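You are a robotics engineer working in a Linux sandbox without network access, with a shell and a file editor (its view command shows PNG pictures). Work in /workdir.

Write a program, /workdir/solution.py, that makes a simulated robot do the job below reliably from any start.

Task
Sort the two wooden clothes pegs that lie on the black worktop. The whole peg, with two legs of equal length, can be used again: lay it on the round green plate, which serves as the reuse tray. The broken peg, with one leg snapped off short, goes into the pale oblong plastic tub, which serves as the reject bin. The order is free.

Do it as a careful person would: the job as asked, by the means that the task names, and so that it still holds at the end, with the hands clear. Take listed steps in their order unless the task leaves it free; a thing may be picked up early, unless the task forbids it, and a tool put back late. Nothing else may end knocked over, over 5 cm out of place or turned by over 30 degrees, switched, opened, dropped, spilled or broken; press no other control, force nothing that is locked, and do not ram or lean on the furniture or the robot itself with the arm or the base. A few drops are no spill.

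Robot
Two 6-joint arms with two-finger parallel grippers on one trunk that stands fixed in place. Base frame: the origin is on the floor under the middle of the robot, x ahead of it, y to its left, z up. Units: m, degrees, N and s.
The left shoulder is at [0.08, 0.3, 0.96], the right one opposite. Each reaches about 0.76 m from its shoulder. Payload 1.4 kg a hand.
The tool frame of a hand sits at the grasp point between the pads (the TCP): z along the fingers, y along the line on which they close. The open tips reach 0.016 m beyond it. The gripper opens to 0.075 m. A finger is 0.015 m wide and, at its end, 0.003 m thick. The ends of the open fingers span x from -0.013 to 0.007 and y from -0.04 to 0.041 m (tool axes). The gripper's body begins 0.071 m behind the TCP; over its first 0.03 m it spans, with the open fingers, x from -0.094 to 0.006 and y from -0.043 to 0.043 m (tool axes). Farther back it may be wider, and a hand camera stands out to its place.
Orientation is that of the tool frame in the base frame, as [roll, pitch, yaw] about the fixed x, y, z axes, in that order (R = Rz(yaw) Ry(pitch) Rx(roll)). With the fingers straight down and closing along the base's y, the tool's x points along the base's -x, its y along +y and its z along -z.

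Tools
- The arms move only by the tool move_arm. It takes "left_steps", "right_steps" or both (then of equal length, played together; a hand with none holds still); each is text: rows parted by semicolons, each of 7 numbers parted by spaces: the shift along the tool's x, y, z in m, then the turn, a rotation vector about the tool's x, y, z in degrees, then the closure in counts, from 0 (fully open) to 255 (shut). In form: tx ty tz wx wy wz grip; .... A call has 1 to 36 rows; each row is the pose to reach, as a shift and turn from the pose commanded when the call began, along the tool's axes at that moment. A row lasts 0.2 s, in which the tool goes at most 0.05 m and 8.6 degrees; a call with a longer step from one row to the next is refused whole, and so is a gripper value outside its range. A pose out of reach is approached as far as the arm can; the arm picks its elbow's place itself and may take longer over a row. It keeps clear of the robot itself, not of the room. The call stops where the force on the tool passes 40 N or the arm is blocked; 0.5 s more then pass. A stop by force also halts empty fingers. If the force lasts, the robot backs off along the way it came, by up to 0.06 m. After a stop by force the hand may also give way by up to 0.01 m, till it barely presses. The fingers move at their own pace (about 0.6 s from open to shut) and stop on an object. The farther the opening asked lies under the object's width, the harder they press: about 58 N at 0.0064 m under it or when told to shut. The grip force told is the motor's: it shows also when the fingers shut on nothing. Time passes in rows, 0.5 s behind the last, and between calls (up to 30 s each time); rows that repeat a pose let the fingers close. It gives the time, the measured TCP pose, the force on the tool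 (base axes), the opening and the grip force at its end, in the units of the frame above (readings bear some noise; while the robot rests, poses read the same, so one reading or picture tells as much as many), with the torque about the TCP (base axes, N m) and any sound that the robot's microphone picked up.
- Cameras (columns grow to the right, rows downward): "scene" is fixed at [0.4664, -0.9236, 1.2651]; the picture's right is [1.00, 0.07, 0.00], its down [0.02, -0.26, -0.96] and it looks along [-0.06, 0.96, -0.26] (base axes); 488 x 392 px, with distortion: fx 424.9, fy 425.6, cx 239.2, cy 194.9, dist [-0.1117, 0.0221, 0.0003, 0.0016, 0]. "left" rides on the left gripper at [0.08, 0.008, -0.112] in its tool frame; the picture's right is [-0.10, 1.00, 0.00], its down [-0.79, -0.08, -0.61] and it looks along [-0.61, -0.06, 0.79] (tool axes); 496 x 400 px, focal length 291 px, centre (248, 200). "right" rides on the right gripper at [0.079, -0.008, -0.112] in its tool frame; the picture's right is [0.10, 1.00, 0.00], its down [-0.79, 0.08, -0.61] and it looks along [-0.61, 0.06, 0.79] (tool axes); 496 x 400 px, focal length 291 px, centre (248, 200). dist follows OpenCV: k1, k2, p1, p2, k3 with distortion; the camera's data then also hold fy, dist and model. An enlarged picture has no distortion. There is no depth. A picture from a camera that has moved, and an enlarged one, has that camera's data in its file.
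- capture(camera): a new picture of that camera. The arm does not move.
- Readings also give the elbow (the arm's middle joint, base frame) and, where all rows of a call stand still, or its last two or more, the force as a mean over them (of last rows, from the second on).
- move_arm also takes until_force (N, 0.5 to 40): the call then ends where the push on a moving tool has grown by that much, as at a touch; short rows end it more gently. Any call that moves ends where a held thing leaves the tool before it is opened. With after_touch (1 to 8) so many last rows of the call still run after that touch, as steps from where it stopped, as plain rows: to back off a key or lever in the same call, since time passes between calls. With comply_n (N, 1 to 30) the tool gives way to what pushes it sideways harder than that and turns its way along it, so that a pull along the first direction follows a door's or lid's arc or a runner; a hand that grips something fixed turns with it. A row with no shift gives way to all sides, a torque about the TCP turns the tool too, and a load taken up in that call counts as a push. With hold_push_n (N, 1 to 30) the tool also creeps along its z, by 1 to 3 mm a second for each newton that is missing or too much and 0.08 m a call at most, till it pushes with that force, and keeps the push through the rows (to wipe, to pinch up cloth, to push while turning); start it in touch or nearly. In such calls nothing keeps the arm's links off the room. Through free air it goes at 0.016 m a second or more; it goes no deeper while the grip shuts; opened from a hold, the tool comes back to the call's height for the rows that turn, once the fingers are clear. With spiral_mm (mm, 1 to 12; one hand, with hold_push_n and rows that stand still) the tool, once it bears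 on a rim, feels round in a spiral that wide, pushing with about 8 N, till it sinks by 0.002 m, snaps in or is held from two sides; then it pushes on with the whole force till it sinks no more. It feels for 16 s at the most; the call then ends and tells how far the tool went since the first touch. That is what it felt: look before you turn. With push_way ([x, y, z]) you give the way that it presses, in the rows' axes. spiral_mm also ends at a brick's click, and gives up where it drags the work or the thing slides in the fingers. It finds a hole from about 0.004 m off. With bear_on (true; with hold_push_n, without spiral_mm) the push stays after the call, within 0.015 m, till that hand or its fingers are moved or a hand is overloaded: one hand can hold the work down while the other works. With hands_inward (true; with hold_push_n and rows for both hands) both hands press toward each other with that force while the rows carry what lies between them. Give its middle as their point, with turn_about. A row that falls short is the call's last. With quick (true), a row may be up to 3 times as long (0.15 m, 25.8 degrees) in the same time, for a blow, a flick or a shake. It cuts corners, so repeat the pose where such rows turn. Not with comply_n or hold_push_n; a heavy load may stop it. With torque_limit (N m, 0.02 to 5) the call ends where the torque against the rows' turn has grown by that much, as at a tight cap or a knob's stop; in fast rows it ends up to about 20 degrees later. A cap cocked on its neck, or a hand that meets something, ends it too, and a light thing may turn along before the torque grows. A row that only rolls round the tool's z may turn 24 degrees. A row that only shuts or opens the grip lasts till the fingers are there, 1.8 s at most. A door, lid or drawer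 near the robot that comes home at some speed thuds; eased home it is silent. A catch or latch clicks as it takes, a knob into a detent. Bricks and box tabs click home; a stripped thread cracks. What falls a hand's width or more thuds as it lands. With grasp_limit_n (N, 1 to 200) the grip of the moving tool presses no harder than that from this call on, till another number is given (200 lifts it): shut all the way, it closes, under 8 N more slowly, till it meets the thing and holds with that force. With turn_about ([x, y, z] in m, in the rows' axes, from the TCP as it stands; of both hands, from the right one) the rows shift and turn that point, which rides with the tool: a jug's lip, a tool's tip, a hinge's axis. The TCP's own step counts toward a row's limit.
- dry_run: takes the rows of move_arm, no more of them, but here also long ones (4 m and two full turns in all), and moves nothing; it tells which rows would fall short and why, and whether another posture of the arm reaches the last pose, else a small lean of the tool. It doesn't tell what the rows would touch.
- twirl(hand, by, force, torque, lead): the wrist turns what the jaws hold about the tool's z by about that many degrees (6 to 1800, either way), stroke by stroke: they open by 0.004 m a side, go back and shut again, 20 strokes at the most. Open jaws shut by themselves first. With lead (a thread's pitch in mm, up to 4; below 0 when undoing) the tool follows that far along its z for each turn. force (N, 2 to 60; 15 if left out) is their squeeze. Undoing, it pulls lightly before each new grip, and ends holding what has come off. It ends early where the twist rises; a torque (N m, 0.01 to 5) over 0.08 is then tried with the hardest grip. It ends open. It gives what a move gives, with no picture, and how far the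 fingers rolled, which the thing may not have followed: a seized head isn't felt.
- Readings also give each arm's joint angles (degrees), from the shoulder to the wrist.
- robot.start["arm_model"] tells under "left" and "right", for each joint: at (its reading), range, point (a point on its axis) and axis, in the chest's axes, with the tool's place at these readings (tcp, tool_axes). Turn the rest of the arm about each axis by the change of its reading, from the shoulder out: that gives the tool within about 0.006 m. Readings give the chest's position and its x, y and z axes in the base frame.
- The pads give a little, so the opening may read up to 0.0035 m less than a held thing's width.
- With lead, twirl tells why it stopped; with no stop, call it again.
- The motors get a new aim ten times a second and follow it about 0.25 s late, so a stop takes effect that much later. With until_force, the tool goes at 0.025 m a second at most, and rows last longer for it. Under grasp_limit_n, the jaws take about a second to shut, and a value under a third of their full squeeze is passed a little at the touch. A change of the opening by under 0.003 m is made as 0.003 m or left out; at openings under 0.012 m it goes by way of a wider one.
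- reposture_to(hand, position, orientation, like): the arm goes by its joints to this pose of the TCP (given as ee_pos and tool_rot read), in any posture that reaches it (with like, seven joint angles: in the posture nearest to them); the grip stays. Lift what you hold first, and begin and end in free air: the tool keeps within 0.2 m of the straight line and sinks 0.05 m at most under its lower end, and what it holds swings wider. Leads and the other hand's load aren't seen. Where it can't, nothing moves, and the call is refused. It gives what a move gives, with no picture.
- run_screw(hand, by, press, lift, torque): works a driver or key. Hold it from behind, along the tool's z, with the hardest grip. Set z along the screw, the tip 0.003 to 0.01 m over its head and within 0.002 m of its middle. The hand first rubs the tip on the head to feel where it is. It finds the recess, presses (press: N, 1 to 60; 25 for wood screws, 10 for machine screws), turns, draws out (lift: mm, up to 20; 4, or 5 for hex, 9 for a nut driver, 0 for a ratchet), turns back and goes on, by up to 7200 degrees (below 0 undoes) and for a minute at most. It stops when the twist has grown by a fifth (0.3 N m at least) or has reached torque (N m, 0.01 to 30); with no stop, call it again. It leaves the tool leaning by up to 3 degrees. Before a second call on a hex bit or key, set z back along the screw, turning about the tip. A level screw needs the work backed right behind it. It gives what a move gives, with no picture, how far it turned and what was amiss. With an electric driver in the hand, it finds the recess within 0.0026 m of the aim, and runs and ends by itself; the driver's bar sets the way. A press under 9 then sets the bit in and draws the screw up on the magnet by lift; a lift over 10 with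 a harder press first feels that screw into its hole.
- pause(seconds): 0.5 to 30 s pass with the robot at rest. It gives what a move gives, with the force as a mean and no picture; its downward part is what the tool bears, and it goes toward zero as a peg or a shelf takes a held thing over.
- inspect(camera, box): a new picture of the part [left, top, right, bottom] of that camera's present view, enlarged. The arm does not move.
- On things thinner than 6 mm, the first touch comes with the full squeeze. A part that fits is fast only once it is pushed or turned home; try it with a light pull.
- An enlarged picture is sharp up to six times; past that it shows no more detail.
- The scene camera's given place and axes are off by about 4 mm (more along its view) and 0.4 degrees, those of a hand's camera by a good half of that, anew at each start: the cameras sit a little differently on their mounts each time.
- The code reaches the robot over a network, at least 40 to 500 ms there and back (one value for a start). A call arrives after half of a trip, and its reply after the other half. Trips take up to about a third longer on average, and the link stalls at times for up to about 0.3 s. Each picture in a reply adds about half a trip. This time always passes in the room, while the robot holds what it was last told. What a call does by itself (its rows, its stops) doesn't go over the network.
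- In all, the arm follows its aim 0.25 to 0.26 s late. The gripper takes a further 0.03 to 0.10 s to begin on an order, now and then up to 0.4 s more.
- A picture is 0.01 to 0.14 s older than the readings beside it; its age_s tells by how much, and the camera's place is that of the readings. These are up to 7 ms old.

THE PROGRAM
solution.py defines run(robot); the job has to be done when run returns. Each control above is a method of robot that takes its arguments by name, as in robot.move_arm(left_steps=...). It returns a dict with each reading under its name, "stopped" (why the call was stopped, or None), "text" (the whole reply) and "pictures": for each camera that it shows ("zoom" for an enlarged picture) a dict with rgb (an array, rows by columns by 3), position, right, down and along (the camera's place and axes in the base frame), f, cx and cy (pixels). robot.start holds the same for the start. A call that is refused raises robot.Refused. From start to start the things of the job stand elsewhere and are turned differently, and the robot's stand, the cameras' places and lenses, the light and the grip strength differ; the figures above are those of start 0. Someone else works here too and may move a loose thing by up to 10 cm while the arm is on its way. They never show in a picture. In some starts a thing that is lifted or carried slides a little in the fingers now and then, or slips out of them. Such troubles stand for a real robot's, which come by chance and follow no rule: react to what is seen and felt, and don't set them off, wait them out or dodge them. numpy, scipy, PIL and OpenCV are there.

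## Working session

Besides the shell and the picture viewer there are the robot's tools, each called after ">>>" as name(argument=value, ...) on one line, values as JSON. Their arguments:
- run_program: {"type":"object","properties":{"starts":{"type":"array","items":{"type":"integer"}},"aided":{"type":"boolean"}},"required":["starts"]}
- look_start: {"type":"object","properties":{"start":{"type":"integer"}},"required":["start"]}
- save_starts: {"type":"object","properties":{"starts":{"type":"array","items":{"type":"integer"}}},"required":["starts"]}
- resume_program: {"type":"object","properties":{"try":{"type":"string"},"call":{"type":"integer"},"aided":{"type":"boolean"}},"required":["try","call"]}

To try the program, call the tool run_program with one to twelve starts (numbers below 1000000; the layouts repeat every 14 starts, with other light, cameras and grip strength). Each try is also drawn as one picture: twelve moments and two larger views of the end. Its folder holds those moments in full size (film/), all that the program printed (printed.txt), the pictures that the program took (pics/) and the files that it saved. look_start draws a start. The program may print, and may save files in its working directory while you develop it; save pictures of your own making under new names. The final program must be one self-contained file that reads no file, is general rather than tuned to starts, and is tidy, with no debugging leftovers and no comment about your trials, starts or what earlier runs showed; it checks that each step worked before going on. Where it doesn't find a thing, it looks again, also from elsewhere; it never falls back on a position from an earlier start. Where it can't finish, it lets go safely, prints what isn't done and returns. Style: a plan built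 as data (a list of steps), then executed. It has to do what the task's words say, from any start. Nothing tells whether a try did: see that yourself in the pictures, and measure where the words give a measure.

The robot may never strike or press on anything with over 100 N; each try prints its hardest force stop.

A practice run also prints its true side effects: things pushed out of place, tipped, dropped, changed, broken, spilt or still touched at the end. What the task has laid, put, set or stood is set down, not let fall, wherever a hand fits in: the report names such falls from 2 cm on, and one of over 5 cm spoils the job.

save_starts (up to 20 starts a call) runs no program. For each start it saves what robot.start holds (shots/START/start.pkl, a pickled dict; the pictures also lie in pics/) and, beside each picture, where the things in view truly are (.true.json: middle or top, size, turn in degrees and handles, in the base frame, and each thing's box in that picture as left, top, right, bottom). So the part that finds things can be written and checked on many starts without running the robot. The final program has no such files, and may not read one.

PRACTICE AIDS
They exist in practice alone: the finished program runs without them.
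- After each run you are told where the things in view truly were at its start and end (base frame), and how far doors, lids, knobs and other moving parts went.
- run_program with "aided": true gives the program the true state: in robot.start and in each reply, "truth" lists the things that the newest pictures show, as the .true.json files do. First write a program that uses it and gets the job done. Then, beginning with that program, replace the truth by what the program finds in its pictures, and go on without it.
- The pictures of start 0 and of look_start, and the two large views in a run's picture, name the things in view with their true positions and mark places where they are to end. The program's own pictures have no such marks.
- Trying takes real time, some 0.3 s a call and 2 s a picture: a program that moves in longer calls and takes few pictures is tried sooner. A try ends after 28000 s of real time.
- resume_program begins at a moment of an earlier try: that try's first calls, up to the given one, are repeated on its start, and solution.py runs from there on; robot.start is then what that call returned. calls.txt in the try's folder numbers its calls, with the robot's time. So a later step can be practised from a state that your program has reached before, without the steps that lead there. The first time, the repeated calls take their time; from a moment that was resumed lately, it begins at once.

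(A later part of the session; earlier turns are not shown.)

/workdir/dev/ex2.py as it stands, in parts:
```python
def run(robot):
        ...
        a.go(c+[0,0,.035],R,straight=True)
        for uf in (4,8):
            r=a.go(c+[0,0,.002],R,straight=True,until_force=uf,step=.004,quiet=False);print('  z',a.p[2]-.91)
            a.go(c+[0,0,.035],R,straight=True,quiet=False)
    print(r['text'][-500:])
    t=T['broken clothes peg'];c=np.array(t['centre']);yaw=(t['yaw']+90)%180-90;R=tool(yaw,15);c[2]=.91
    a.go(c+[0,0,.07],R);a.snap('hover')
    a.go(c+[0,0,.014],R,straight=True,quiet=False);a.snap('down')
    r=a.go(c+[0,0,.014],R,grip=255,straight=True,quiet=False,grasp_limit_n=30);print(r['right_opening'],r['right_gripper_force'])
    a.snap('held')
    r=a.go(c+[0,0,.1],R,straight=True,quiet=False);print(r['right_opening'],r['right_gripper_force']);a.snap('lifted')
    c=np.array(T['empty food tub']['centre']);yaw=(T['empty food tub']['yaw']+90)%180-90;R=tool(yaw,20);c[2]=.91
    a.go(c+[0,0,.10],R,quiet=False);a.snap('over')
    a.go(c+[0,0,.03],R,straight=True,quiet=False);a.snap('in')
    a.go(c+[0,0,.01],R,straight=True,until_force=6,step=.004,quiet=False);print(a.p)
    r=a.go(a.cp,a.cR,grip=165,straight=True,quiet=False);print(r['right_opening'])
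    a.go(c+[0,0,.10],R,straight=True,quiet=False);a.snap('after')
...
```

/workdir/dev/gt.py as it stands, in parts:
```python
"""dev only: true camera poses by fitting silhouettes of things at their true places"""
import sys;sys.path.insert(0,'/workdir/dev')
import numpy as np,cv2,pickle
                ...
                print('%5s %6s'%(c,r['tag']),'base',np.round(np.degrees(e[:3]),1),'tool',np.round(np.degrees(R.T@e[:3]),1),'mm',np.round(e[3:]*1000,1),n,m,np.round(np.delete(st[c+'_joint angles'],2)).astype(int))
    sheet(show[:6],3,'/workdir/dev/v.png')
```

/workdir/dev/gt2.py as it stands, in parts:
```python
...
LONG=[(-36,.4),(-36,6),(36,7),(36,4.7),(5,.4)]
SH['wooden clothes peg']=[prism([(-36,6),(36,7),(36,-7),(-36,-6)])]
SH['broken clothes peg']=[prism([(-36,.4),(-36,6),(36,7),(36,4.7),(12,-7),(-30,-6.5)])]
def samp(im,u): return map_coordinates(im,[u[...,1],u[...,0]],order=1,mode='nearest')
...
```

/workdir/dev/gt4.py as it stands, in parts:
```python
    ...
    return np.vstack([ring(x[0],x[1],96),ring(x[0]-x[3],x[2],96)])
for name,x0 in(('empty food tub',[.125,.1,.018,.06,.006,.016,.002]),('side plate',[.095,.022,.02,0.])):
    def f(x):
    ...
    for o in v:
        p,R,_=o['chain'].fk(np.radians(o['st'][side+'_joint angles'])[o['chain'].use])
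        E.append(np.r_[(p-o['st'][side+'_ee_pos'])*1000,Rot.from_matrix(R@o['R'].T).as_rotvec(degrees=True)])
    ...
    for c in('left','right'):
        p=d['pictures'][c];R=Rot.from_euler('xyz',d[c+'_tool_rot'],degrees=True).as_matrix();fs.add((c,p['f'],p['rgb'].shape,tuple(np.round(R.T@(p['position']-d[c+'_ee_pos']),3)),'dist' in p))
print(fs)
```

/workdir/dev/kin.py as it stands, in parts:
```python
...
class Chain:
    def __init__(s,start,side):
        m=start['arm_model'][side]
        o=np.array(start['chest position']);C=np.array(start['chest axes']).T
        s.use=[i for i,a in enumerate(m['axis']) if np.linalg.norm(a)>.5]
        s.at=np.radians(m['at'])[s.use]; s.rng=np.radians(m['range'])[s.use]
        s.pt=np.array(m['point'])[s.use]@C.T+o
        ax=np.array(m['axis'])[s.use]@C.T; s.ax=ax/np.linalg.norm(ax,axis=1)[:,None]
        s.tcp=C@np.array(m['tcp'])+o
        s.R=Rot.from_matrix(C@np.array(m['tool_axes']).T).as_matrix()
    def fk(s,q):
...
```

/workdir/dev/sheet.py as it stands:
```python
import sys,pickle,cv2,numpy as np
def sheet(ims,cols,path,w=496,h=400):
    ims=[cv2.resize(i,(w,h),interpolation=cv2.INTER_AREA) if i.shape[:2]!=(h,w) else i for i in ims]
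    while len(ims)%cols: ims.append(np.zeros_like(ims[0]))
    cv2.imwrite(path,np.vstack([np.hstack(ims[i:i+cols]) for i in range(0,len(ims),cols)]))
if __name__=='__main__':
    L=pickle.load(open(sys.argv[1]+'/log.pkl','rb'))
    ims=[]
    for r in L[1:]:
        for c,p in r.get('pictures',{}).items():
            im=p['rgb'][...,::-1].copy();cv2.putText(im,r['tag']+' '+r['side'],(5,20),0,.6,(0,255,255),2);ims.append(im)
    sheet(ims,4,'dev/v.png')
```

```bash
cd /workdir; mkdir -p parts; cat > parts/1_geometry.py <<'EOF'
"""Sort two clothes pegs: the whole one onto the green plate, the broken one into the tub.

The hand cameras find the things by fitting their outlines. The same fits correct the
arms' readings, so the estimates sharpen as a hand comes closer. Heights are felt: the
joints are soft, so a hand that has touched down stops following its command.
"""
from dataclasses import dataclass

import cv2
import numpy as np
from scipy.linalg import block_diag
from scipy.ndimage import map_coordinates
from scipy.spatial.transform import Rotation

SIDES = {"left": 1, "right": -1}
UP = np.array([0.0, 0.0, 1.0])
WORKTOP = 0.91
WORK_AREA = np.array([[0.27, -0.72], [0.82, 0.68]])
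FULL_OPENING = 0.075
FINGERTIP = np.array([-0.003, 0.0, 0.016])  # middle of the fingers' ends, tool frame


# ---------------------------------------------------------------- shapes

def turn(vector):
    return Rotation.from_rotvec(vector).as_matrix()


def wrap(angle, period):
    return (angle + period / 2) % period - period / 2


def placed(points, pose, rest=0.0):
    """Points of a thing that stands at pose (x, y, yaw), `rest` above the worktop."""
    return points @ turn(pose[2] * UP).T + [pose[0], pose[1], WORKTOP + rest]


def spaced(corners, count):
    """Points along the line through the corners, `count` to each stretch."""
    corners = np.asarray(corners, float)
    return np.vstack([np.linspace(a, b, count) for a, b in zip(corners, corners[1:])])


@dataclass(frozen=True)
class Vessel:
    """An open dish with a rounded oblong rim, whose wall slopes in to a flat floor."""
    length: float
    width: float
    corner: float
    height: float
    inset: float
    floor: float

    def ring(self, inset, height):
        angles = ((np.arange(4)[:, None] + np.linspace(0, 1, 17)) * np.pi / 2).ravel()
        signs = np.repeat([[1, 1], [-1, 1], [-1, -1], [1, -1]], 17, axis=0)
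        centres = signs * (np.array([self.length, self.width]) / 2 - self.corner)
        arcs = (self.corner - inset) * np.c_[np.cos(angles), np.sin(angles)]
        return np.c_[centres + arcs, np.full(len(angles), height)]

    def parts(self):
        return [np.vstack([self.ring(0, self.height), self.ring(self.inset, 0.001)])]

    def beyond_rim(self, pose, points):
        """How far points lie outside the rim, seen from above; below zero inside it."""
        local = (points[..., :2] - pose[:2]) @ turn(pose[2] * UP)[:2, :2]
        past = np.abs(local) - np.array([self.length, self.width]) / 2 + self.corner
        return (np.linalg.norm(np.maximum(past, 0), axis=-1)
                + np.minimum(past.max(axis=-1), 0) - self.corner)

    def gap(self, pose, points):
        """Distance from points to the wall."""
        from_rim = np.stack([self.beyond_rim(pose, points),
                             points[..., 2] - WORKTOP - self.height], axis=-1)
        wall = np.array([-self.inset, self.floor - self.height])
        share = np.clip(from_rim @ wall / (wall @ wall), 0, 1)
        return np.linalg.norm(from_rim - share[..., None] * wall, axis=-1)


VESSELS = {"plate": Vessel(0.19, 0.19, 0.095, 0.021, 0.046, 0.005),
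           "tub": Vessel(0.125, 0.10, 0.015, 0.06, 0.007, 0.004)}

PEG_LENGTH, PEG_WIDTH, PEG_HEIGHT = 0.072, 0.013, 0.009
PEGS = ("first peg", "second peg")


def slab(outline_mm, side=1):
    outline = np.array(outline_mm) * [0.001, 0.001 * side]
    return np.vstack([np.c_[outline, np.full(len(outline), z)] for z in (0, PEG_HEIGHT)])


FULL_LEG = [(-36, 0.4), (-36, 6), (36, 7), (36, 4.7), (5, 0.4)]
SNAPPED_LEG = [(-30, 0.5), (-30, 6.5), (12, 7), (10, 0.5)]
PLAIN_PEG = [slab([(-36, -6), (-36, 6), (36, 6), (36, -6)])]
PEG_SHAPES = [("whole", [slab(FULL_LEG), slab(FULL_LEG, -1)]),
              ("broken", [slab(FULL_LEG), slab(SNAPPED_LEG, -1)]),
              ("broken", [slab(FULL_LEG, -1), slab(SNAPPED_LEG)])]


def hand_parts(opening):
    """Points on each finger and on the gripper's body, in the tool frame."""
    front = [(0.003, 0.003, 0.016), (0.004, 0.007, -0.01), (0.007, 0.024, -0.066)]
    back = [(-0.011, 0.003, 0.016), (-0.045, 0.013, -0.033), (-0.094, 0.024, -0.066)]
    outer = np.vstack([spaced(front, 8), spaced(back, 8)])
    finger = np.vstack([outer, outer * [1, 0, 1]]) + [0, opening / 2, 0]
    rim = [(0.008, -0.055), (0.008, 0.055), (-0.094, 0.055), (-0.094, -0.055), (0.008, -0.055)]
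    body = np.vstack([spaced([(x, y, z) for x, y in rim], 12) for z in (-0.068, -0.105)])
    return [finger, finger * [1, -1, 1], body]


CAMERA_BODY = np.vstack([spaced([(0, 0, -0.105), (0.06, 0, -0.105)], 8),
                         [(x, y, z) for x in (0.06, 0.08, 0.1) for y in (-0.025, 0, 0.025)
                          for z in (-0.098, -0.135)]])


# ---------------------------------------------------------------- kinematics

class Chain:
    """An arm's kinematics, for many postures at once.

    `fault` holds what the readings miss: six joint offsets and a shift of the base.
    """

    def __init__(self, start, side):
        model = start["arm_model"][side]
        chest, chest_axes = np.array(start["chest position"]), np.array(start["chest axes"])
        self.real = np.linalg.norm(model["axis"], axis=1) > 0.5
        axes = np.array(model["axis"])[self.real] @ chest_axes
        self.axes = axes / np.linalg.norm(axes, axis=1, keepdims=True)
        self.points = np.array(model["point"])[self.real] @ chest_axes + chest
        self.at = np.radians(model["at"])[self.real]
        self.tcp = np.array(model["tcp"]) @ chest_axes + chest
        self.tool = Rotation.from_matrix((np.array(model["tool_axes"]) @ chest_axes).T).as_matrix()
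        low, high = np.array(model["range"])[self.real].T
        self.low = np.radians(low + [3, 3, 25, 2.5, 8, 4])  # the elbow never straightens fully
        self.high = np.radians(high - [3, 3, 8, 2.5, 8, 4])

    def forward(self, joints, fault=np.zeros(9), point=FINGERTIP):
        """Place of a point of the tool, the tool's axes and the Jacobian."""
        angles = np.asarray(joints) - self.at + fault[:6]
        frame = np.broadcast_to(np.eye(3), angles.shape[:-1] + (3, 3))
        shift = np.zeros(angles.shape[:-1] + (3,)) + fault[6:]
        axes, pivots = [], []
        for index, (axis, pivot) in enumerate(zip(self.axes, self.points)):
            axes.append(frame @ axis)
            pivots.append(frame @ pivot + shift)
            frame = frame @ turn(angles[..., index, None] * axis)
            shift = pivots[-1] - frame @ pivot
        place = frame @ (self.tcp + self.tool @ point) + shift
        columns = [np.concatenate([np.cross(axis, place - pivot), axis], axis=-1)
                   for axis, pivot in zip(axes, pivots)]
        return place, frame @ self.tool, np.stack(columns, axis=-1)

    def inverse(self, places, frames, seeds, fault):
        """Postures that put the fingertips at places, turned as nearly as can be to frames."""
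        joints = np.clip(np.broadcast_to(seeds, (len(frames), 6)), self.low, self.high)
        weight = np.array([1, 1, 1, 0.012, 0.012, 0.012])
        for step in range(40):
            place, frame, jacobian = self.forward(joints, fault)
            twist = Rotation.from_matrix(frames @ frame.transpose(0, 2, 1)).as_rotvec()
            error = (np.c_[places - place, twist] * weight)[..., None]
            jacobian = jacobian * weight[:, None]
            free = np.ones_like(joints)
            for _ in range(2):
                used = jacobian * free[:, None, :]
                normal = used.transpose(0, 2, 1) @ used + (1e-3 if step < 5 else 3e-5) * np.eye(6)
                change = np.linalg.solve(normal, used.transpose(0, 2, 1) @ error)[..., 0]
                free *= ~((joints <= self.low) & (change < 0) | (joints >= self.high) & (change > 0))
            change /= np.maximum(np.abs(change).max(axis=1, keepdims=True) / 0.3, 1)
            joints = np.clip(joints + change, self.low, self.high)
            if np.abs(change).max() < 5e-4:
                break
        return joints


def attitude(heading, pitch):
    """Tool axes: the camera faces along `heading`, the fingers lean that way by `pitch`."""
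    heading, pitch = np.asarray(heading, float)[..., None], np.asarray(pitch, float)[..., None]
    return turn(heading * UP) @ turn(pitch * [0, -1, 0]) @ np.diag([-1.0, 1.0, -1.0])


EOF
cat > parts/2_vision.py <<'EOF'
# ---------------------------------------------------------------- vision

# Mixes of red, green and blue in which each kind of thing stands out from its surroundings.
CHANNELS = {"plate": (-0.2, 1.2, 0.0), "tub": (0.0, 0.0, 1.0), "peg": (1.1, 0.6, -0.7)}


class View:
    """A picture with its camera's best known place.

    A `twist` (shift, then turn about `pivot`) is what that place may still be off by.
    """

    def __init__(self, picture, pivot, shift=np.zeros(3), frame=np.eye(3)):
        self.origin = frame @ picture["position"] + shift
        self.axes = frame @ np.c_[picture["right"], picture["down"], picture["along"]]
        self.focal = picture["f"]
        self.centre = np.array([picture["cx"], picture["cy"]]) - 0.5
        self.pivot = pivot
        rgb = cv2.GaussianBlur(picture["rgb"].astype(np.float32), (0, 0), 0.7)
        light = rgb.sum(axis=2)
        grey = np.median(rgb[light <= np.median(light)], axis=0) + 4
        self.rgb = rgb * np.clip(grey.mean() / grey, 0.85, 1.15)
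        self.clear = np.zeros(light.shape, np.uint8)
        self.clear[2:-2, 2:-2] = 1
        self.channels = {kind: np.sqrt(np.maximum(self.rgb @ np.float32(mix), 0) + 10)
                         for kind, mix in CHANNELS.items()}

    def camera(self, twist):
        frame = turn(twist[3:])
        return self.pivot + frame @ (self.origin - self.pivot) + twist[:3], frame @ self.axes

    def project(self, points, twist=np.zeros(6)):
        origin, axes = self.camera(twist)
        local = (points - origin) @ axes
        return local[..., :2] / np.maximum(local[..., 2:], 0.02) * self.focal + self.centre

    def depth(self, points):
        return (points - self.origin) @ self.axes[:, 2]

    def hit(self, pixels, height, twist):
        """Where the rays through pixels come down to a height."""
        origin, axes = self.camera(twist)
        rays = np.c_[(pixels - self.centre) / self.focal, np.ones(len(pixels))] @ axes.T
        return origin + rays * ((height - origin[2]) / np.minimum(rays[:, 2:], -1e-3))

    def silhouette(self, parts, twist=np.zeros(6)):
        mask = np.zeros(self.clear.shape, np.uint8)
        for part in parts:
            hull = cv2.convexHull(np.int32(self.project(part, twist) * 16))
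            cv2.fillConvexPoly(mask, hull, 1, shift=4)
        return mask

    def hide(self, parts):
        """Leave out the pixels that the robot's own hand covers."""
        self.clear[cv2.dilate(self.silhouette(parts), np.ones((15, 15), np.uint8)) > 0] = 0

    def shows(self, pixels):
        return sample(self.clear, pixels, order=0) > 0


def sample(image, pixels, order=1):
    return map_coordinates(image, [pixels[..., 1], pixels[..., 0]], order=order)


@dataclass
class Fit:
    """A shape laid over a picture. `state` is the camera's twist, then x, y and yaw."""
    parts: list
    state: np.ndarray
    rest: float = 0.0
    rows: np.ndarray = None  # weighted equations: rows @ state = values
    values: np.ndarray = None
    visible: float = 0.0  # share of the outline that is in view
    agreeing: float = 0.0  # share of that which lies on an edge of the picture
    strain: float = 0.0  # how unlikely the camera's twist is
    match: float = 0.0  # correlation of silhouette and picture
    broken: float = 0.0  # for a peg: evidence that one leg is short

    @property
    def pose(self):
        return self.state[6:]

    def solids(self):
        return [placed(part, self.pose, self.rest) for part in self.parts]


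def outline(view, fit):
    """Points on the silhouette's edge, and its outward normals in the picture."""
    rims = []
    for solid in fit.solids():
        pixels = view.project(solid, fit.state[:6])
        order = cv2.convexHull(np.float32(pixels), returnPoints=False).ravel()
        sides = np.roll(pixels[order], -1, axis=0) - pixels[order]
        lengths = np.linalg.norm(sides, axis=1) + 1e-9
        rims.append((solid[order], pixels[order], sides[:, ::-1] * [1, -1] / lengths[:, None], lengths))
    points, normals = [], []
    for corners, _, outward, lengths in rims:
        ends = np.cumsum(lengths)
        along = (np.arange(90) + 0.5) * ends[-1] / 90
        side = np.searchsorted(ends, along)
        share = ((ends[side] - along) / lengths[side])[:, None]
        share = share / view.depth(corners[side])[:, None] / (
            share / view.depth(corners[side])[:, None]
            + (1 - share) / view.depth(np.roll(corners, -1, axis=0)[side])[:, None])
        spots = share * corners[side] + (1 - share) * np.roll(corners, -1, axis=0)[side]
        beyond = view.project(spots, fit.state[:6]) + 2.5 * outward[side]
        free = np.ones(len(spots), bool)
        for _, pixels, facing, _ in rims:
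            free &= (beyond @ facing.T - np.sum(pixels * facing, axis=1)).max(axis=1) > 0
        points.append(spots[free])
        normals.append(outward[side][free])
    return np.vstack(points), np.vstack(normals)


def refine(view, fit, image, prior, reaches):
    """Move the shape and the camera till the outline lies on bright-to-dark edges of image."""
    mean, stiffness = prior
    state = fit.state.copy()
    for reach in reaches:
        fit = Fit(fit.parts, state, fit.rest)
        if view.depth(np.vstack(fit.solids())).min() < 0.03:
            return fit
        points, normals = outline(view, fit)
        pixels = view.project(points, state[:6])
        steps = np.linspace(-reach, reach, int(min(10 * reach, 2 * reach + 40)) + 1)
        lines = pixels[:, None] + steps[:, None] * normals[:, None]
        drop = sample(image, lines - 0.8 * normals[:, None]) - sample(image, lines + 0.8 * normals[:, None])
        drop *= view.shows(lines + 2 * normals[:, None]) & view.shows(lines - 2 * normals[:, None])
        best = np.argmax(drop * (1 - 0.4 * (steps / reach) ** 2), axis=1)
        misses = steps[best]
        visible = view.shows(pixels + 2 * normals) & view.shows(pixels - 2 * normals)
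        found = visible & (drop[np.arange(len(best)), best] > 0.35)
        if found.sum() < 15:
            return fit

        origin, axes = view.camera(state[:6])
        local = (points - origin) @ axes
        pull = np.c_[normals, -np.sum(normals * local[:, :2], axis=1) / local[:, 2]]
        pull = view.focal / local[:, 2:] * pull @ axes.T
        rows = np.c_[-pull, -np.cross(points - view.pivot - state[:3], pull), pull[:, :2],
                     np.cross(points - np.r_[state[6:8], 0], pull)[:, 2]]
        noise = max(0.7, 0.0005 * view.focal / local[:, 2].mean())
        change = np.zeros(9)
        for _ in range(4):
            left = misses - rows @ change
            weights = found / (1 + (left / max(noise, reach / 3)) ** 2) * 15 / len(points) / noise ** 2
            normal = (rows.T * weights) @ rows + block_diag(stiffness, np.diag([400, 400, 20]))
            change = np.linalg.solve(normal, (rows.T * weights) @ misses
                                     + np.r_[stiffness @ (mean - state[:6]), 0, 0, 0])
        values = np.sqrt(weights) * (misses + rows @ state)
        state = state + change
        agreeing = found & (np.abs(misses - rows @ change) < 1.6 * noise)
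        fit = Fit(fit.parts, state, fit.rest, np.sqrt(weights)[:, None] * rows, values, visible.mean(),
                  agreeing.sum() / visible.sum(), (state[:6] - mean) @ stiffness @ (state[:6] - mean))
    return fit


def inside_and_around(view, fit):
    inside = view.silhouette(fit.solids(), fit.state[:6])
    hull = view.silhouette([np.vstack(fit.solids())], fit.state[:6])
    size = 2 * int(2 + 0.06 * np.sqrt(hull.sum())) + 1
    around = cv2.dilate(hull, np.ones((size, size), np.uint8))
    return (inside & view.clear) > 0, (around & view.clear & ~inside) > 0


def measure_match(view, fit, kind):
    inside, around = inside_and_around(view, fit)
    if inside.sum() > 20 and around.sum() > 20:
        both = inside | around
        shades = view.channels[kind][both]
        shades = np.minimum(shades, np.percentile(view.channels[kind][inside], 30))
        fit.match = np.nan_to_num(np.corrcoef(inside[both], shades + 1e-6 * inside[both])[0, 1])
    return fit


def has_colour(view, fit, kind):
    inside, around = inside_and_around(view, fit)
    if inside.sum() < 20 or around.sum() < 20:
        return False
    red, green, blue = view.rgb[inside].T + 1
    if kind == "plate":
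        return np.mean((green > 1.12 * red) & (green > 1.08 * blue)) > 0.4
    if kind == "tub":
        top, low = view.rgb[inside].max(axis=1), view.rgb[inside].min(axis=1)
        return np.mean((low > 0.7 * top) & (low > 55)) > 0.55
    wooden = (red > 0.95 * green) & (green > 0.66 * red) & (green > 1.05 * blue) & (green > 60)
    return np.mean(wooden | (green > 235)) > 0.6


def patches(view, kind, parts, twist):
    """Patches of the kind's colour and about its size, each with its pose on the worktop."""
    red, green, blue = view.rgb.transpose(2, 0, 1)
    light = view.rgb.mean(axis=2)
    if kind == "plate":
        masks = [(green - np.maximum(red, blue) > share * green) & (green > 55) for share in (0.08, 0.16)]
    elif kind == "tub":
        pale = view.rgb.min(axis=2) > 0.68 * view.rgb.max(axis=2)
        masks = [pale & (light > level) for level in (65, 85, 110, 140, 170)]
    else:
        warm = (red > 0.95 * green) & (green > 0.66 * red) & (green > 70)
        masks = [warm & (green > share * blue) for share in (1.1, 1.25)]
        masks += [warm & (light > level) for level in (110, 190)]
    height = WORKTOP + parts[0][:, 2].max() * (1 if kind == "plate" else 0.5)
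    seen = []
    for mask in masks:
        mask = np.uint8(mask) & view.clear
        if kind != "peg":
            mask = cv2.morphologyEx(mask, cv2.MORPH_OPEN, np.ones((3, 3), np.uint8))
        for contour in cv2.findContours(mask, cv2.RETR_EXTERNAL if kind != "peg" else cv2.RETR_LIST,
                                        cv2.CHAIN_APPROX_NONE)[0]:
            hull = cv2.convexHull(contour)
            moments = cv2.moments(hull)
            area = moments["m00"]
            if area < 40:
                continue
            middle = np.array([[moments["m10"], moments["m01"]]]) / area
            place = view.hit(middle, height, twist)[0, :2]
            if np.any(place < WORK_AREA[0] - 0.06) or np.any(place > WORK_AREA[1] + 0.12):
                continue
            if any(np.linalg.norm(middle - other) < 0.06 * np.sqrt(area) + 1 and abs(area / size - 1) < 0.25
                   for other, size in seen):
                continue
            ground = view.hit(contour[:, 0], height, twist)[:, :2]
            long_way = np.linalg.eigh(np.cov(ground.T))[1][:, 1]
            pose = np.r_[place, np.arctan2(long_way[1], long_way[0])]
            expected = cv2.contourArea(cv2.convexHull(np.float32(view.project(placed(parts[0], pose), twist))))
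            if 0.3 < area / expected < 2.0:
                seen.append((middle, area))
                patch = cv2.fillConvexPoly(np.zeros(mask.shape, np.float32), hull, 8.0)
                yield pose, cv2.GaussianBlur(patch, (0, 0), 1.0), np.sqrt(expected)


def find_vessel(view, kind, prior, expected):
    """The best fit of the plate or the tub in a view, or None."""
    parts, image = VESSELS[kind].parts(), view.channels[kind]
    starts = []
    if expected is not None:
        starts.append(refine(view, Fit(parts, np.r_[prior[0], expected]), image, prior, (14, 9)))
        starts.append(Fit(parts, np.r_[prior[0], expected]))
    for pose, patch, size in patches(view, kind, parts, prior[0]):
        for yaw in np.arange(0, np.pi, np.pi / 4) if kind == "tub" else [0.0]:
            fit = Fit(parts, np.r_[prior[0], pose[:2], yaw])
            fit = refine(view, fit, patch, prior, size * np.array([0.4, 0.25, 0.15, 0.08]))
            if fit.agreeing > 0.15:
                starts.append(fit)
    fits = [refine(view, fit, image, prior, (6, 4, 3, 3)) for fit in starts]
    fits = [measure_match(view, fit, kind) for fit in fits
            if fit.visible > 0.35 and fit.agreeing > 0.55 and fit.strain < 30]
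    fits = [fit for fit in fits if fit.match > 0.45 and has_colour(view, fit, kind)]
    return max(fits, key=lambda fit: fit.agreeing * np.sqrt(fit.visible), default=None)


def tell_peg(view, rough, prior):
    """Lay the whole and the broken shape over a peg, each way round, and keep the best."""
    best = {}
    for name, parts in PEG_SHAPES:
        for flip in (0, np.pi):
            fit = Fit(parts, rough.state + np.r_[np.zeros(8), flip], rough.rest)
            fit = measure_match(view, refine(view, fit, view.channels["peg"], prior, (4, 3, 2.5)), "peg")
            if name not in best or fit.match > best[name].match:
                best[name] = fit
    fit = max(best.values(), key=lambda fit: fit.match)
    sharpness = view.focal / view.depth(np.vstack(fit.solids())).mean() / 1000
    fit.broken = (best["broken"].match - best["whole"].match) * sharpness ** 2
    return fit


def find_pegs(view, prior, rest_at):
    """Fits of all pegs in a view, the best first. `rest_at` tells how high a peg lies."""
    fits = []
    for pose, patch, size in patches(view, "peg", PLAIN_PEG, prior[0]):
        rough = Fit(PLAIN_PEG, np.r_[prior[0], pose], rest_at(pose))
        rough = refine(view, rough, patch, prior, size * np.array([0.6, 0.3, 0.15]))
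        if rough.agreeing > 0.25 and rough.visible > 0.5 and rough.strain < 40 and has_colour(view, rough, "peg"):
            fits.append(tell_peg(view, rough, prior))
    kept = []
    for fit in sorted(fits, key=lambda fit: -fit.match):
        if (fit.visible > 0.7 and fit.agreeing > 0.55 and fit.match > 0.6 and fit.strain < 30
                and has_colour(view, fit, "peg")
                and all(np.linalg.norm(fit.pose[:2] - other.pose[:2]) > 0.04 for other in kept)):
            kept.append(fit)
    return kept


# ---------------------------------------------------------------- what is known

class World:
    """A Kalman filter over the arms' faults and the poses of the things."""

    JOINT_FAULT = np.radians([0.8, 1.2, 1.0, 2.6, 1.7, 3.5])
    WOBBLE = np.r_[np.full(3, 0.0018), np.radians(np.full(3, 0.4))]  # anew in each picture
    UNKNOWN = np.array([0.3, 0.3, 3.0])

    def __init__(self, chains):
        sizes = {**dict.fromkeys(SIDES, 9), "wobble": 6, **dict.fromkeys([*VESSELS, *PEGS], 3)}
        ends = np.cumsum(list(sizes.values()))
        self.slot = {name: slice(end - size, end) for (name, size), end in zip(sizes.items(), ends)}
        self.mean = np.zeros(ends[-1])
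        self.spread = np.zeros((ends[-1], ends[-1]))
        self.known = set()
        self.broken = dict.fromkeys(PEGS, 0.0)
        for side, chain in chains.items():
            # The fingertips are off by only millimetres, whatever the joints' offsets.
            cause = np.diag(np.r_[self.JOINT_FAULT, np.full(3, 0.007)])
            cause[6:, :6] = -chain.forward(chain.at)[2][:3] * self.JOINT_FAULT
            self.spread[self.slot[side], self.slot[side]] = cause @ cause.T

    def __getitem__(self, name):
        return self.mean[self.slot[name]].copy()

    def reset(self, name, mean, deviation):
        slot = self.slot[name]
        self.mean[slot] = mean
        self.spread[slot, :] = self.spread[:, slot] = 0
        self.spread[slot, slot] = np.diag(np.square(deviation))

    def rest_at(self, pose):
        """Height over the worktop of what a peg at this pose would lie on."""
        for name, vessel in VESSELS.items():
            beyond = vessel.beyond_rim(self[name], pose) if name in self.known else 1
            if beyond < 0:
                return np.interp(beyond, [-vessel.inset, 0], [vessel.floor, min(vessel.height, 0.02)])
        return 0.0

    def peg(self, sort):
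        """The name of the whole or of the broken peg."""
        return (max if sort == "broken" else min)(PEGS, key=self.broken.get)

    def observe(self, view, side, jacobian, held=None):
        """Take in a view from a hand's camera; returns the fits of the things in it."""
        self.reset("wobble", 0, self.WOBBLE)
        to_twist = np.zeros((6, len(self.mean)))
        to_twist[:, self.slot[side]] = np.c_[jacobian, np.eye(6, 3)]
        to_twist[:, self.slot["wobble"]] = np.eye(6)
        zero = to_twist @ self.mean

        def prior():
            return to_twist @ self.mean - zero, np.linalg.inv(to_twist @ self.spread @ to_twist.T)

        seen = {}
        for name in VESSELS:
            fit = find_vessel(view, name, prior(), self[name] if name in self.known else None)
            if fit:
                seen[name] = fit
                self.absorb(name, fit, to_twist, zero)
        for fit in find_pegs(view, prior(), self.rest_at):
            name = self.which_peg(fit, [name for name in PEGS if name not in seen and name != held])
            if name:
                seen[name] = fit
                self.broken[name] += fit.broken
                self.absorb(name, fit, to_twist, zero)
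        return seen

    def which_peg(self, fit, names):
        def distance(name):
            return np.linalg.norm(self[name][:2] - fit.pose[:2]) if name in self.known else 0.16

        nearest = min(PEGS, key=distance)
        if distance(nearest) < 0.04:
            return nearest if nearest in names else None
        return min((name for name in names if distance(name) <= 0.16), key=distance, default=None)

    def absorb(self, name, fit, to_twist, zero):
        """Add a fit. A thing that is not where it was has been moved, and is placed afresh."""
        slot = self.slot[name]
        to_state = np.vstack([to_twist, np.eye(len(self.mean))[slot]])
        basis, rows = np.linalg.qr(fit.rows)
        values = basis.T @ fit.values + rows[:, :6] @ zero
        rows = rows @ to_state
        self.mean[slot][2] = fit.pose[2] + wrap(self[name][2] - fit.pose[2], np.pi) * (name != "plate")
        self.spread[slot, slot] += np.diag([0.001, 0.001, 0.01]) ** 2
        for afresh in (name not in self.known, True):
            if afresh:
                self.reset(name, fit.pose, self.UNKNOWN)
            surprise = values - rows @ self.mean
            expected = rows @ self.spread @ rows.T + np.eye(len(rows))
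            if afresh or surprise @ np.linalg.solve(expected, surprise) < fit.strain + 20:
                break
        gain = np.linalg.solve(expected, rows @ self.spread).T
        self.mean += gain @ surprise
        self.spread -= gain @ rows @ self.spread
        self.spread = (self.spread + self.spread.T) / 2
        self.known.add(name)


def hand_view(picture, chain, joints, fault, opening, load=None):
    """A hand camera's view, corrected for the arm's fault, and the arm's Jacobian there."""
    read_tip, read_frame, _ = chain.forward(joints)
    tip, frame, jacobian = chain.forward(joints, fault)
    correction = frame @ read_frame.T
    view = View(picture, tip, tip - correction @ read_tip, correction)
    parts = hand_parts(opening) + ([] if load is None else [load])
    view.hide([(part - FINGERTIP) @ frame.T + tip for part in parts])
    return view, jacobian


EOF
cat > dev/offline.py <<'EOF'
import sys,time,pickle;sys.path.insert(0,'/workdir/dev')
exec(open('/workdir/parts/1_geometry.py').read()+open('/workdir/parts/2_vision.py').read())
from sheet import sheet
NAMES={'side plate':'plate','empty food tub':'tub','wooden clothes peg':'whole','broken clothes peg':'broken'}
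def draw(view,pic,seen,label):
    im=pic['rgb'][...,::-1].copy()
    im[cv2.morphologyEx(view.clear,cv2.MORPH_GRADIENT,np.ones((2,2),np.uint8))>0]=(255,160,0)
    for n,f in seen.items():
        for q in view.project(outline(view,f)[0],f.state[:6]): cv2.circle(im,(int(q[0]+.5),int(q[1]+.5)),1,(255,0,255),-1)
    cv2.putText(im,label,(5,20),0,.6,(0,255,255),2);return im
if __name__=='__main__':
  ims=[]
  for run in sys.argv[1:]:
    L=pickle.load(open(run+'/log.pkl','rb'));ch={s:Chain(L[0],s) for s in SIDES};W=World(ch);T={};print(run)
    for r in L:
        for t in r.get('truth',[]):
            if t['name'] in NAMES and 'centre' in t: T[NAMES[t['name']]]=np.r_[t['centre'][:2],np.radians(t['yaw'])]
        if 'state' not in r: continue
        side=r['side'];st=r['state'];pic=list(r['pictures'].values())[0];t0=time.process_time()
        view,J=hand_view(pic,ch[side],np.radians(st[side+'_joint angles'])[ch[side].real],W[side],st[side+'_opening'])
        seen=W.observe(view,side,J);o=[]
        for n,f in seen.items():
            k=n if n in VESSELS else min(('whole','broken'),key=lambda k:np.linalg.norm(T[k][:2]-W[n][:2]))
            d=W[n]-T[k];o.append('%s%s(%.0f,%.0f,%s|%.0f %.0f %.0f s%.0f%s)'%(k[:2],'' if n in VESSELS else n[0],d[0]*1e3,d[1]*1e3,'' if n=='plate' else '%.0f'%np.degrees(wrap(d[2],np.pi)),f.visible*100,f.agreeing*100,f.match*100,f.strain,'' if n in VESSELS else ' b%.2f'%f.broken))
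        print(side[0],r['tag'],'%.1fs'%(time.process_time()-t0),*o);ims.append(draw(view,pic,seen,r['tag']))
  pickle.dump(ims,open('/workdir/dev/ims.pkl','wb'));sheet(ims[:12],4,'/workdir/dev/v.png')
EOF
export OMP_NUM_THREADS=1 OPENBLAS_NUM_THREADS=1; python3 dev/offline.py runs/003_start7 runs/003_start1 runs/006_start12
```

```text
runs/003_start7
l s1 0.4s pl(-2,11,|100 100 95 s1) tu(10,14,4|54 94 90 s0) whf(-3,5,2|100 99 92 s0 b-0.05)
l s2 0.6s pl(-6,7,|87 100 96 s0) tu(-3,13,1|100 88 92 s5) whf(-3,3,1|100 95 91 s0 b-0.06) brs(279,-275,-18|100 98 78 s0 b0.01)
l dest 0.6s pl(-3,6,|92 100 97 s1) tu(-1,13,1|100 82 93 s8) brs(272,-242,-41|100 61 76 s0 b0.00)
l near 0.4s pl(-4,5,|72 100 95 s1) tu(1,11,1|36 94 90 s0) whf(2,3,0|100 73 79 s0 b0.43)
l hover 0.1s pl(-5,2,|37 100 95 s1)
l zoom 0.1s
r s1 0.5s pl(-9,-9,|92 100 94 s1) tu(-11,-2,-1|94 89 93 s8) brs(256,-292,-2|95 64 79 s0 b-0.00)
r s2 0.5s pl(-9,-11,|68 100 95 s1) tu(-12,-3,-0|94 79 93 s0) whf(-2,-9,-1|100 65 91 s0 b-0.02)
r dest 0.3s pl(-8,-10,|100 92 93 s2) tu(-11,-3,-0|89 76 93 s0) whf(-3,-7,-1|93 66 93 s0 b-0.03)
r near 0.2s pl(-9,-11,|37 88 85 s0) tu(-10,-4,-0|56 74 87 s0)
r hover 0.1s
r zoom 0.2s
runs/003_start1
l s1 0.4s pl(-5,-3,|100 100 95 s2) tu(-7,-1,-3|43 87 91 s0) whf(4,-4,-2|100 100 90 s1 b-0.03)
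l s2 0.4s pl(-3,-1,|73 100 96 s0) tu(-5,2,-3|100 72 87 s1) whf(6,-3,-1|100 100 90 s0 b-0.03)
l dest 0.3s pl(6,3,|90 100 97 s1) tu(6,8,0|100 78 88 s4)
l near 0.3s pl(4,4,|39 100 96 s0) whf(8,0,-0|100 82 89 s1 b-0.05)
l hover 0.1s whf(5,0,0|100 96 89 s1 b-0.24)
l zoom 0.1s whf(4,0,1|100 100 89 s0 b-0.79)
r s1 0.4s pl(-1,-1,|100 100 95 s1) tu(1,2,-1|70 89 90 s1) brs(6,7,-1|100 100 93 s0 b0.08)
r s2 0.5s pl(-5,-3,|62 100 95 s0) tu(-4,5,0|100 86 91 s1) brs(4,6,-0|100 97 92 s0 b0.13) whf(1,-3,0|100 61 91 s0 b-0.03)
r dest 0.3s pl(-3,-3,|77 100 95 s0) tu(-3,5,0|88 67 91 s1)
r near 0.3s pl(-3,-5,|47 100 92 s0) tu(-4,6,0|87 73 87 s0) brs(4,5,-0|100 99 95 s0 b0.21)
r hover 0.2s tu(-5,5,-0|37 79 93 s1) brs(4,5,-0|100 97 93 s0 b0.40)
r zoom 0.1s
runs/006_start12
l s1 0.4s pl(-16,-2,|100 100 94 s3) tu(-19,2,-1|73 95 94 s0)
l s2 0.7s pl(-9,2,|89 100 96 s0) tu(-11,8,1|100 80 93 s1) brf(-6,2,1|100 100 94 s0 b0.06) brs(260,-346,55|100 61 77 s0 b-0.00)
l a 0.3s pl(-6,1,|76 100 96 s0) tu(-8,7,2|100 73 93 s3)
l b 0.5s pl(-7,1,|86 100 94 s1) tu(-8,5,2|100 74 91 s0)
l c 0.4s tu(-152,-87,1|46 66 47 s0)
l d 0.5s
l e 0.5s pl(-4,3,|48 100 96 s0) tu(1,7,1|51 83 92 s0)
l f 0.3s pl(-6,-1,|88 100 95 s1) tu(-6,2,0|100 89 91 s4)
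l g 0.3s pl(-6,-3,|76 100 95 s1) tu(-7,-1,-0|54 92 94 s4)
l h 0.4s pl(-6,-1,|54 100 97 s1) tu(-6,3,1|70 75 93 s3)
r s1 0.7s pl(-12,0,|100 100 95 s4) tu(-13,4,-0|80 86 95 s4) brf(-4,5,1|100 100 94 s0 b0.12)
r s2 0.7s pl(-11,1,|87 100 95 s1) tu(-12,4,-1|100 72 93 s2)
r a 0.5s pl(-9,1,|58 100 96 s1) tu(-12,5,-0|100 89 92 s1)
r b 0.6s pl(-10,-0,|88 99 94 s0) tu(-12,6,-1|100 71 90 s1) brf(-3,6,0|97 94 93 s0 b0.33)
r c 0.6s tu(-11,4,-1|67 88 92 s0)
r d 0.5s tu(-8,3,-1|71 89 90 s0)
r e 0.5s pl(-8,1,|92 100 96 s1)
r f 0.4s pl(-8,3,|88 100 95 s3) tu(-8,2,0|100 84 88 s0)
r g 0.2s pl(-7,5,|82 100 96 s2)
r h 0.4s pl(-7,4,|66 100 97 s1) tu(-8,7,0|61 87 93 s2)
```

View /workdir/dev/v.png

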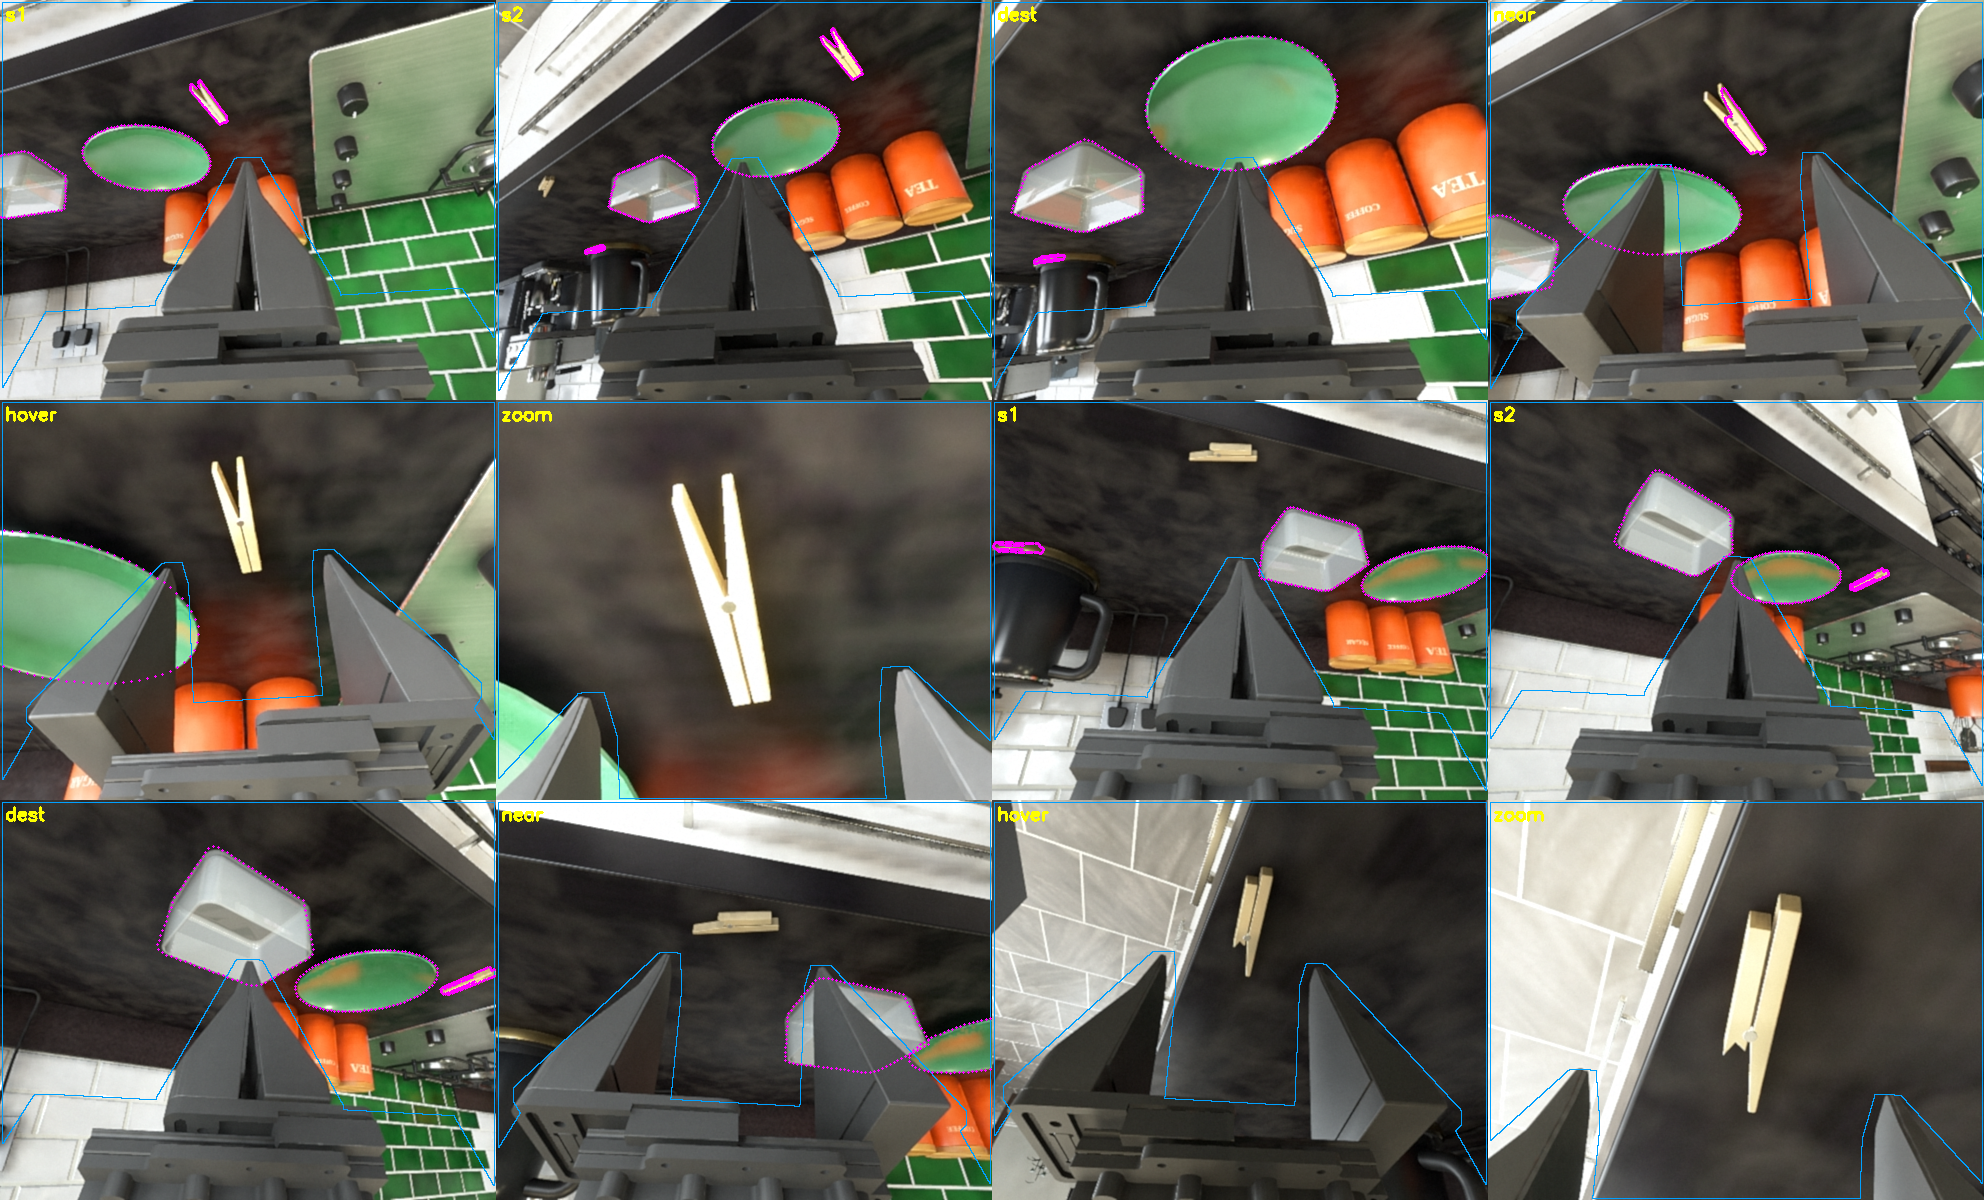

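```bash
cd /workdir; cat > dev/cols.py <<'EOF'
from offline import *
import offline
rows=[]
for run in sys.argv[1:]:
    L=pickle.load(open(run+'/log.pkl','rb'));ch={s:Chain(L[0],s) for s in SIDES};W=World(ch);T={}
    for r in L:
        for t in r.get('truth',[]):
            if t['name'] in NAMES and 'centre' in t: T[NAMES[t['name']]]=np.r_[t['centre'][:2],np.radians(t['yaw'])]
        if 'state' not in r: continue
        side=r['side'];st=r['state'];pic=list(r['pictures'].values())[0]
        view,J=hand_view(pic,ch[side],np.radians(st[side+'_joint angles'])[ch[side].real],W[side],st[side+'_opening'])
        W.observe(view,side,J)
        if r['tag'] not in('s1','hover','zoom'):continue
        view,J=hand_view(pic,ch[side],np.radians(st[side+'_joint angles'])[ch[side].real],W[side],st[side+'_opening'])
        raw=pic['rgb'].astype(float);light=raw.sum(2);grey=np.median(raw[light<=np.median(light)],axis=0)
        k='whole' if side=='left' else 'broken'
        m=view.silhouette([placed(PLAIN_PEG[0]*[1.3,3,1],T[k])])>0
        if m.sum()<50: continue
        th=np.percentile(light[m],85)*.75;px=raw[m&(light>th)]
        hm=view.clear==0;hm[:200]=0;hm[:,:150]=0;hm[:,350:]=0
        print(run[-7:],side[0],r['tag'],'peg',np.median(px,0),'grey',grey,'hand',np.median(raw[hm],0))
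EOF
cd dev; python3 cols.py ../runs/003_start7 ../runs/003_start1 ../runs/003_start0 ../runs/006_start12 ../runs/006_start8
```

```text
_start7 l s1 peg [238. 232. 197.] grey [53. 52. 46.] hand [98. 98. 94.]
_start7 l hover peg [255. 254. 214.] grey [57. 50. 44.] hand [123. 117. 105.]
_start7 l zoom peg [255. 255. 254.] grey [66. 58. 50.] hand [119.  64.  47.]
_start7 r s1 peg [218. 198. 152.] grey [42. 40. 36.] hand [85. 86. 83.]
_start7 r hover peg [196. 174. 128.] grey [38. 36. 32.] hand [45. 43. 38.]
_start7 r zoom peg [251. 239. 192.] grey [59. 55. 50.] hand [60. 57. 53.]
_start1 l s1 peg [240. 211. 147.] grey [38. 34. 29.] hand [84. 76. 70.]
_start1 l hover peg [212. 176. 117.] grey [35. 28. 24.] hand [58. 51. 44.]
_start1 l zoom peg [227. 198. 136.] grey [34. 29. 25.] hand [46. 40. 35.]
_start1 r s1 peg [160. 140. 107.] grey [29. 26. 25.] hand [68. 66. 64.]
_start1 r hover peg [171. 153. 117.] grey [35. 31. 29.] hand [69. 66. 63.]
_start1 r zoom peg [172. 165. 139.] grey [35. 31. 30.] hand [141. 138. 136.]
_start0 l s1 peg [255. 255. 225.] grey [63. 62. 56.] hand [121. 120. 119.]
_start0 l hover peg [255.  255.  248.5] grey [66. 59. 53.] hand [137. 131. 126.]
_start0 l zoom peg [255. 255. 254.] grey [76. 67. 62.] hand [151.5  74.5  53. ]
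_start0 r s1 peg [201. 163. 119.] grey [36. 32. 28.] hand [86. 78. 75.]
_start0 r hover peg [254. 238. 199.] grey [66. 55. 51.] hand [114. 104.  99.]
_start0 r zoom peg [255. 255. 251.] grey [84. 70. 66.] hand [92. 80. 77.]
start12 l s1 peg [255. 254. 232.] grey [63. 66. 52.] hand [92. 88. 79.]
start12 r s1 peg [254. 250. 204.] grey [63. 59. 53.] hand [89. 88. 87.]
_start8 l s1 peg [240. 218. 158.] grey [46. 43. 38.] hand [89. 87. 85.]
_start8 r s1 peg [215. 182. 134.] grey [43. 40. 37.] hand [89. 87. 87.]
```

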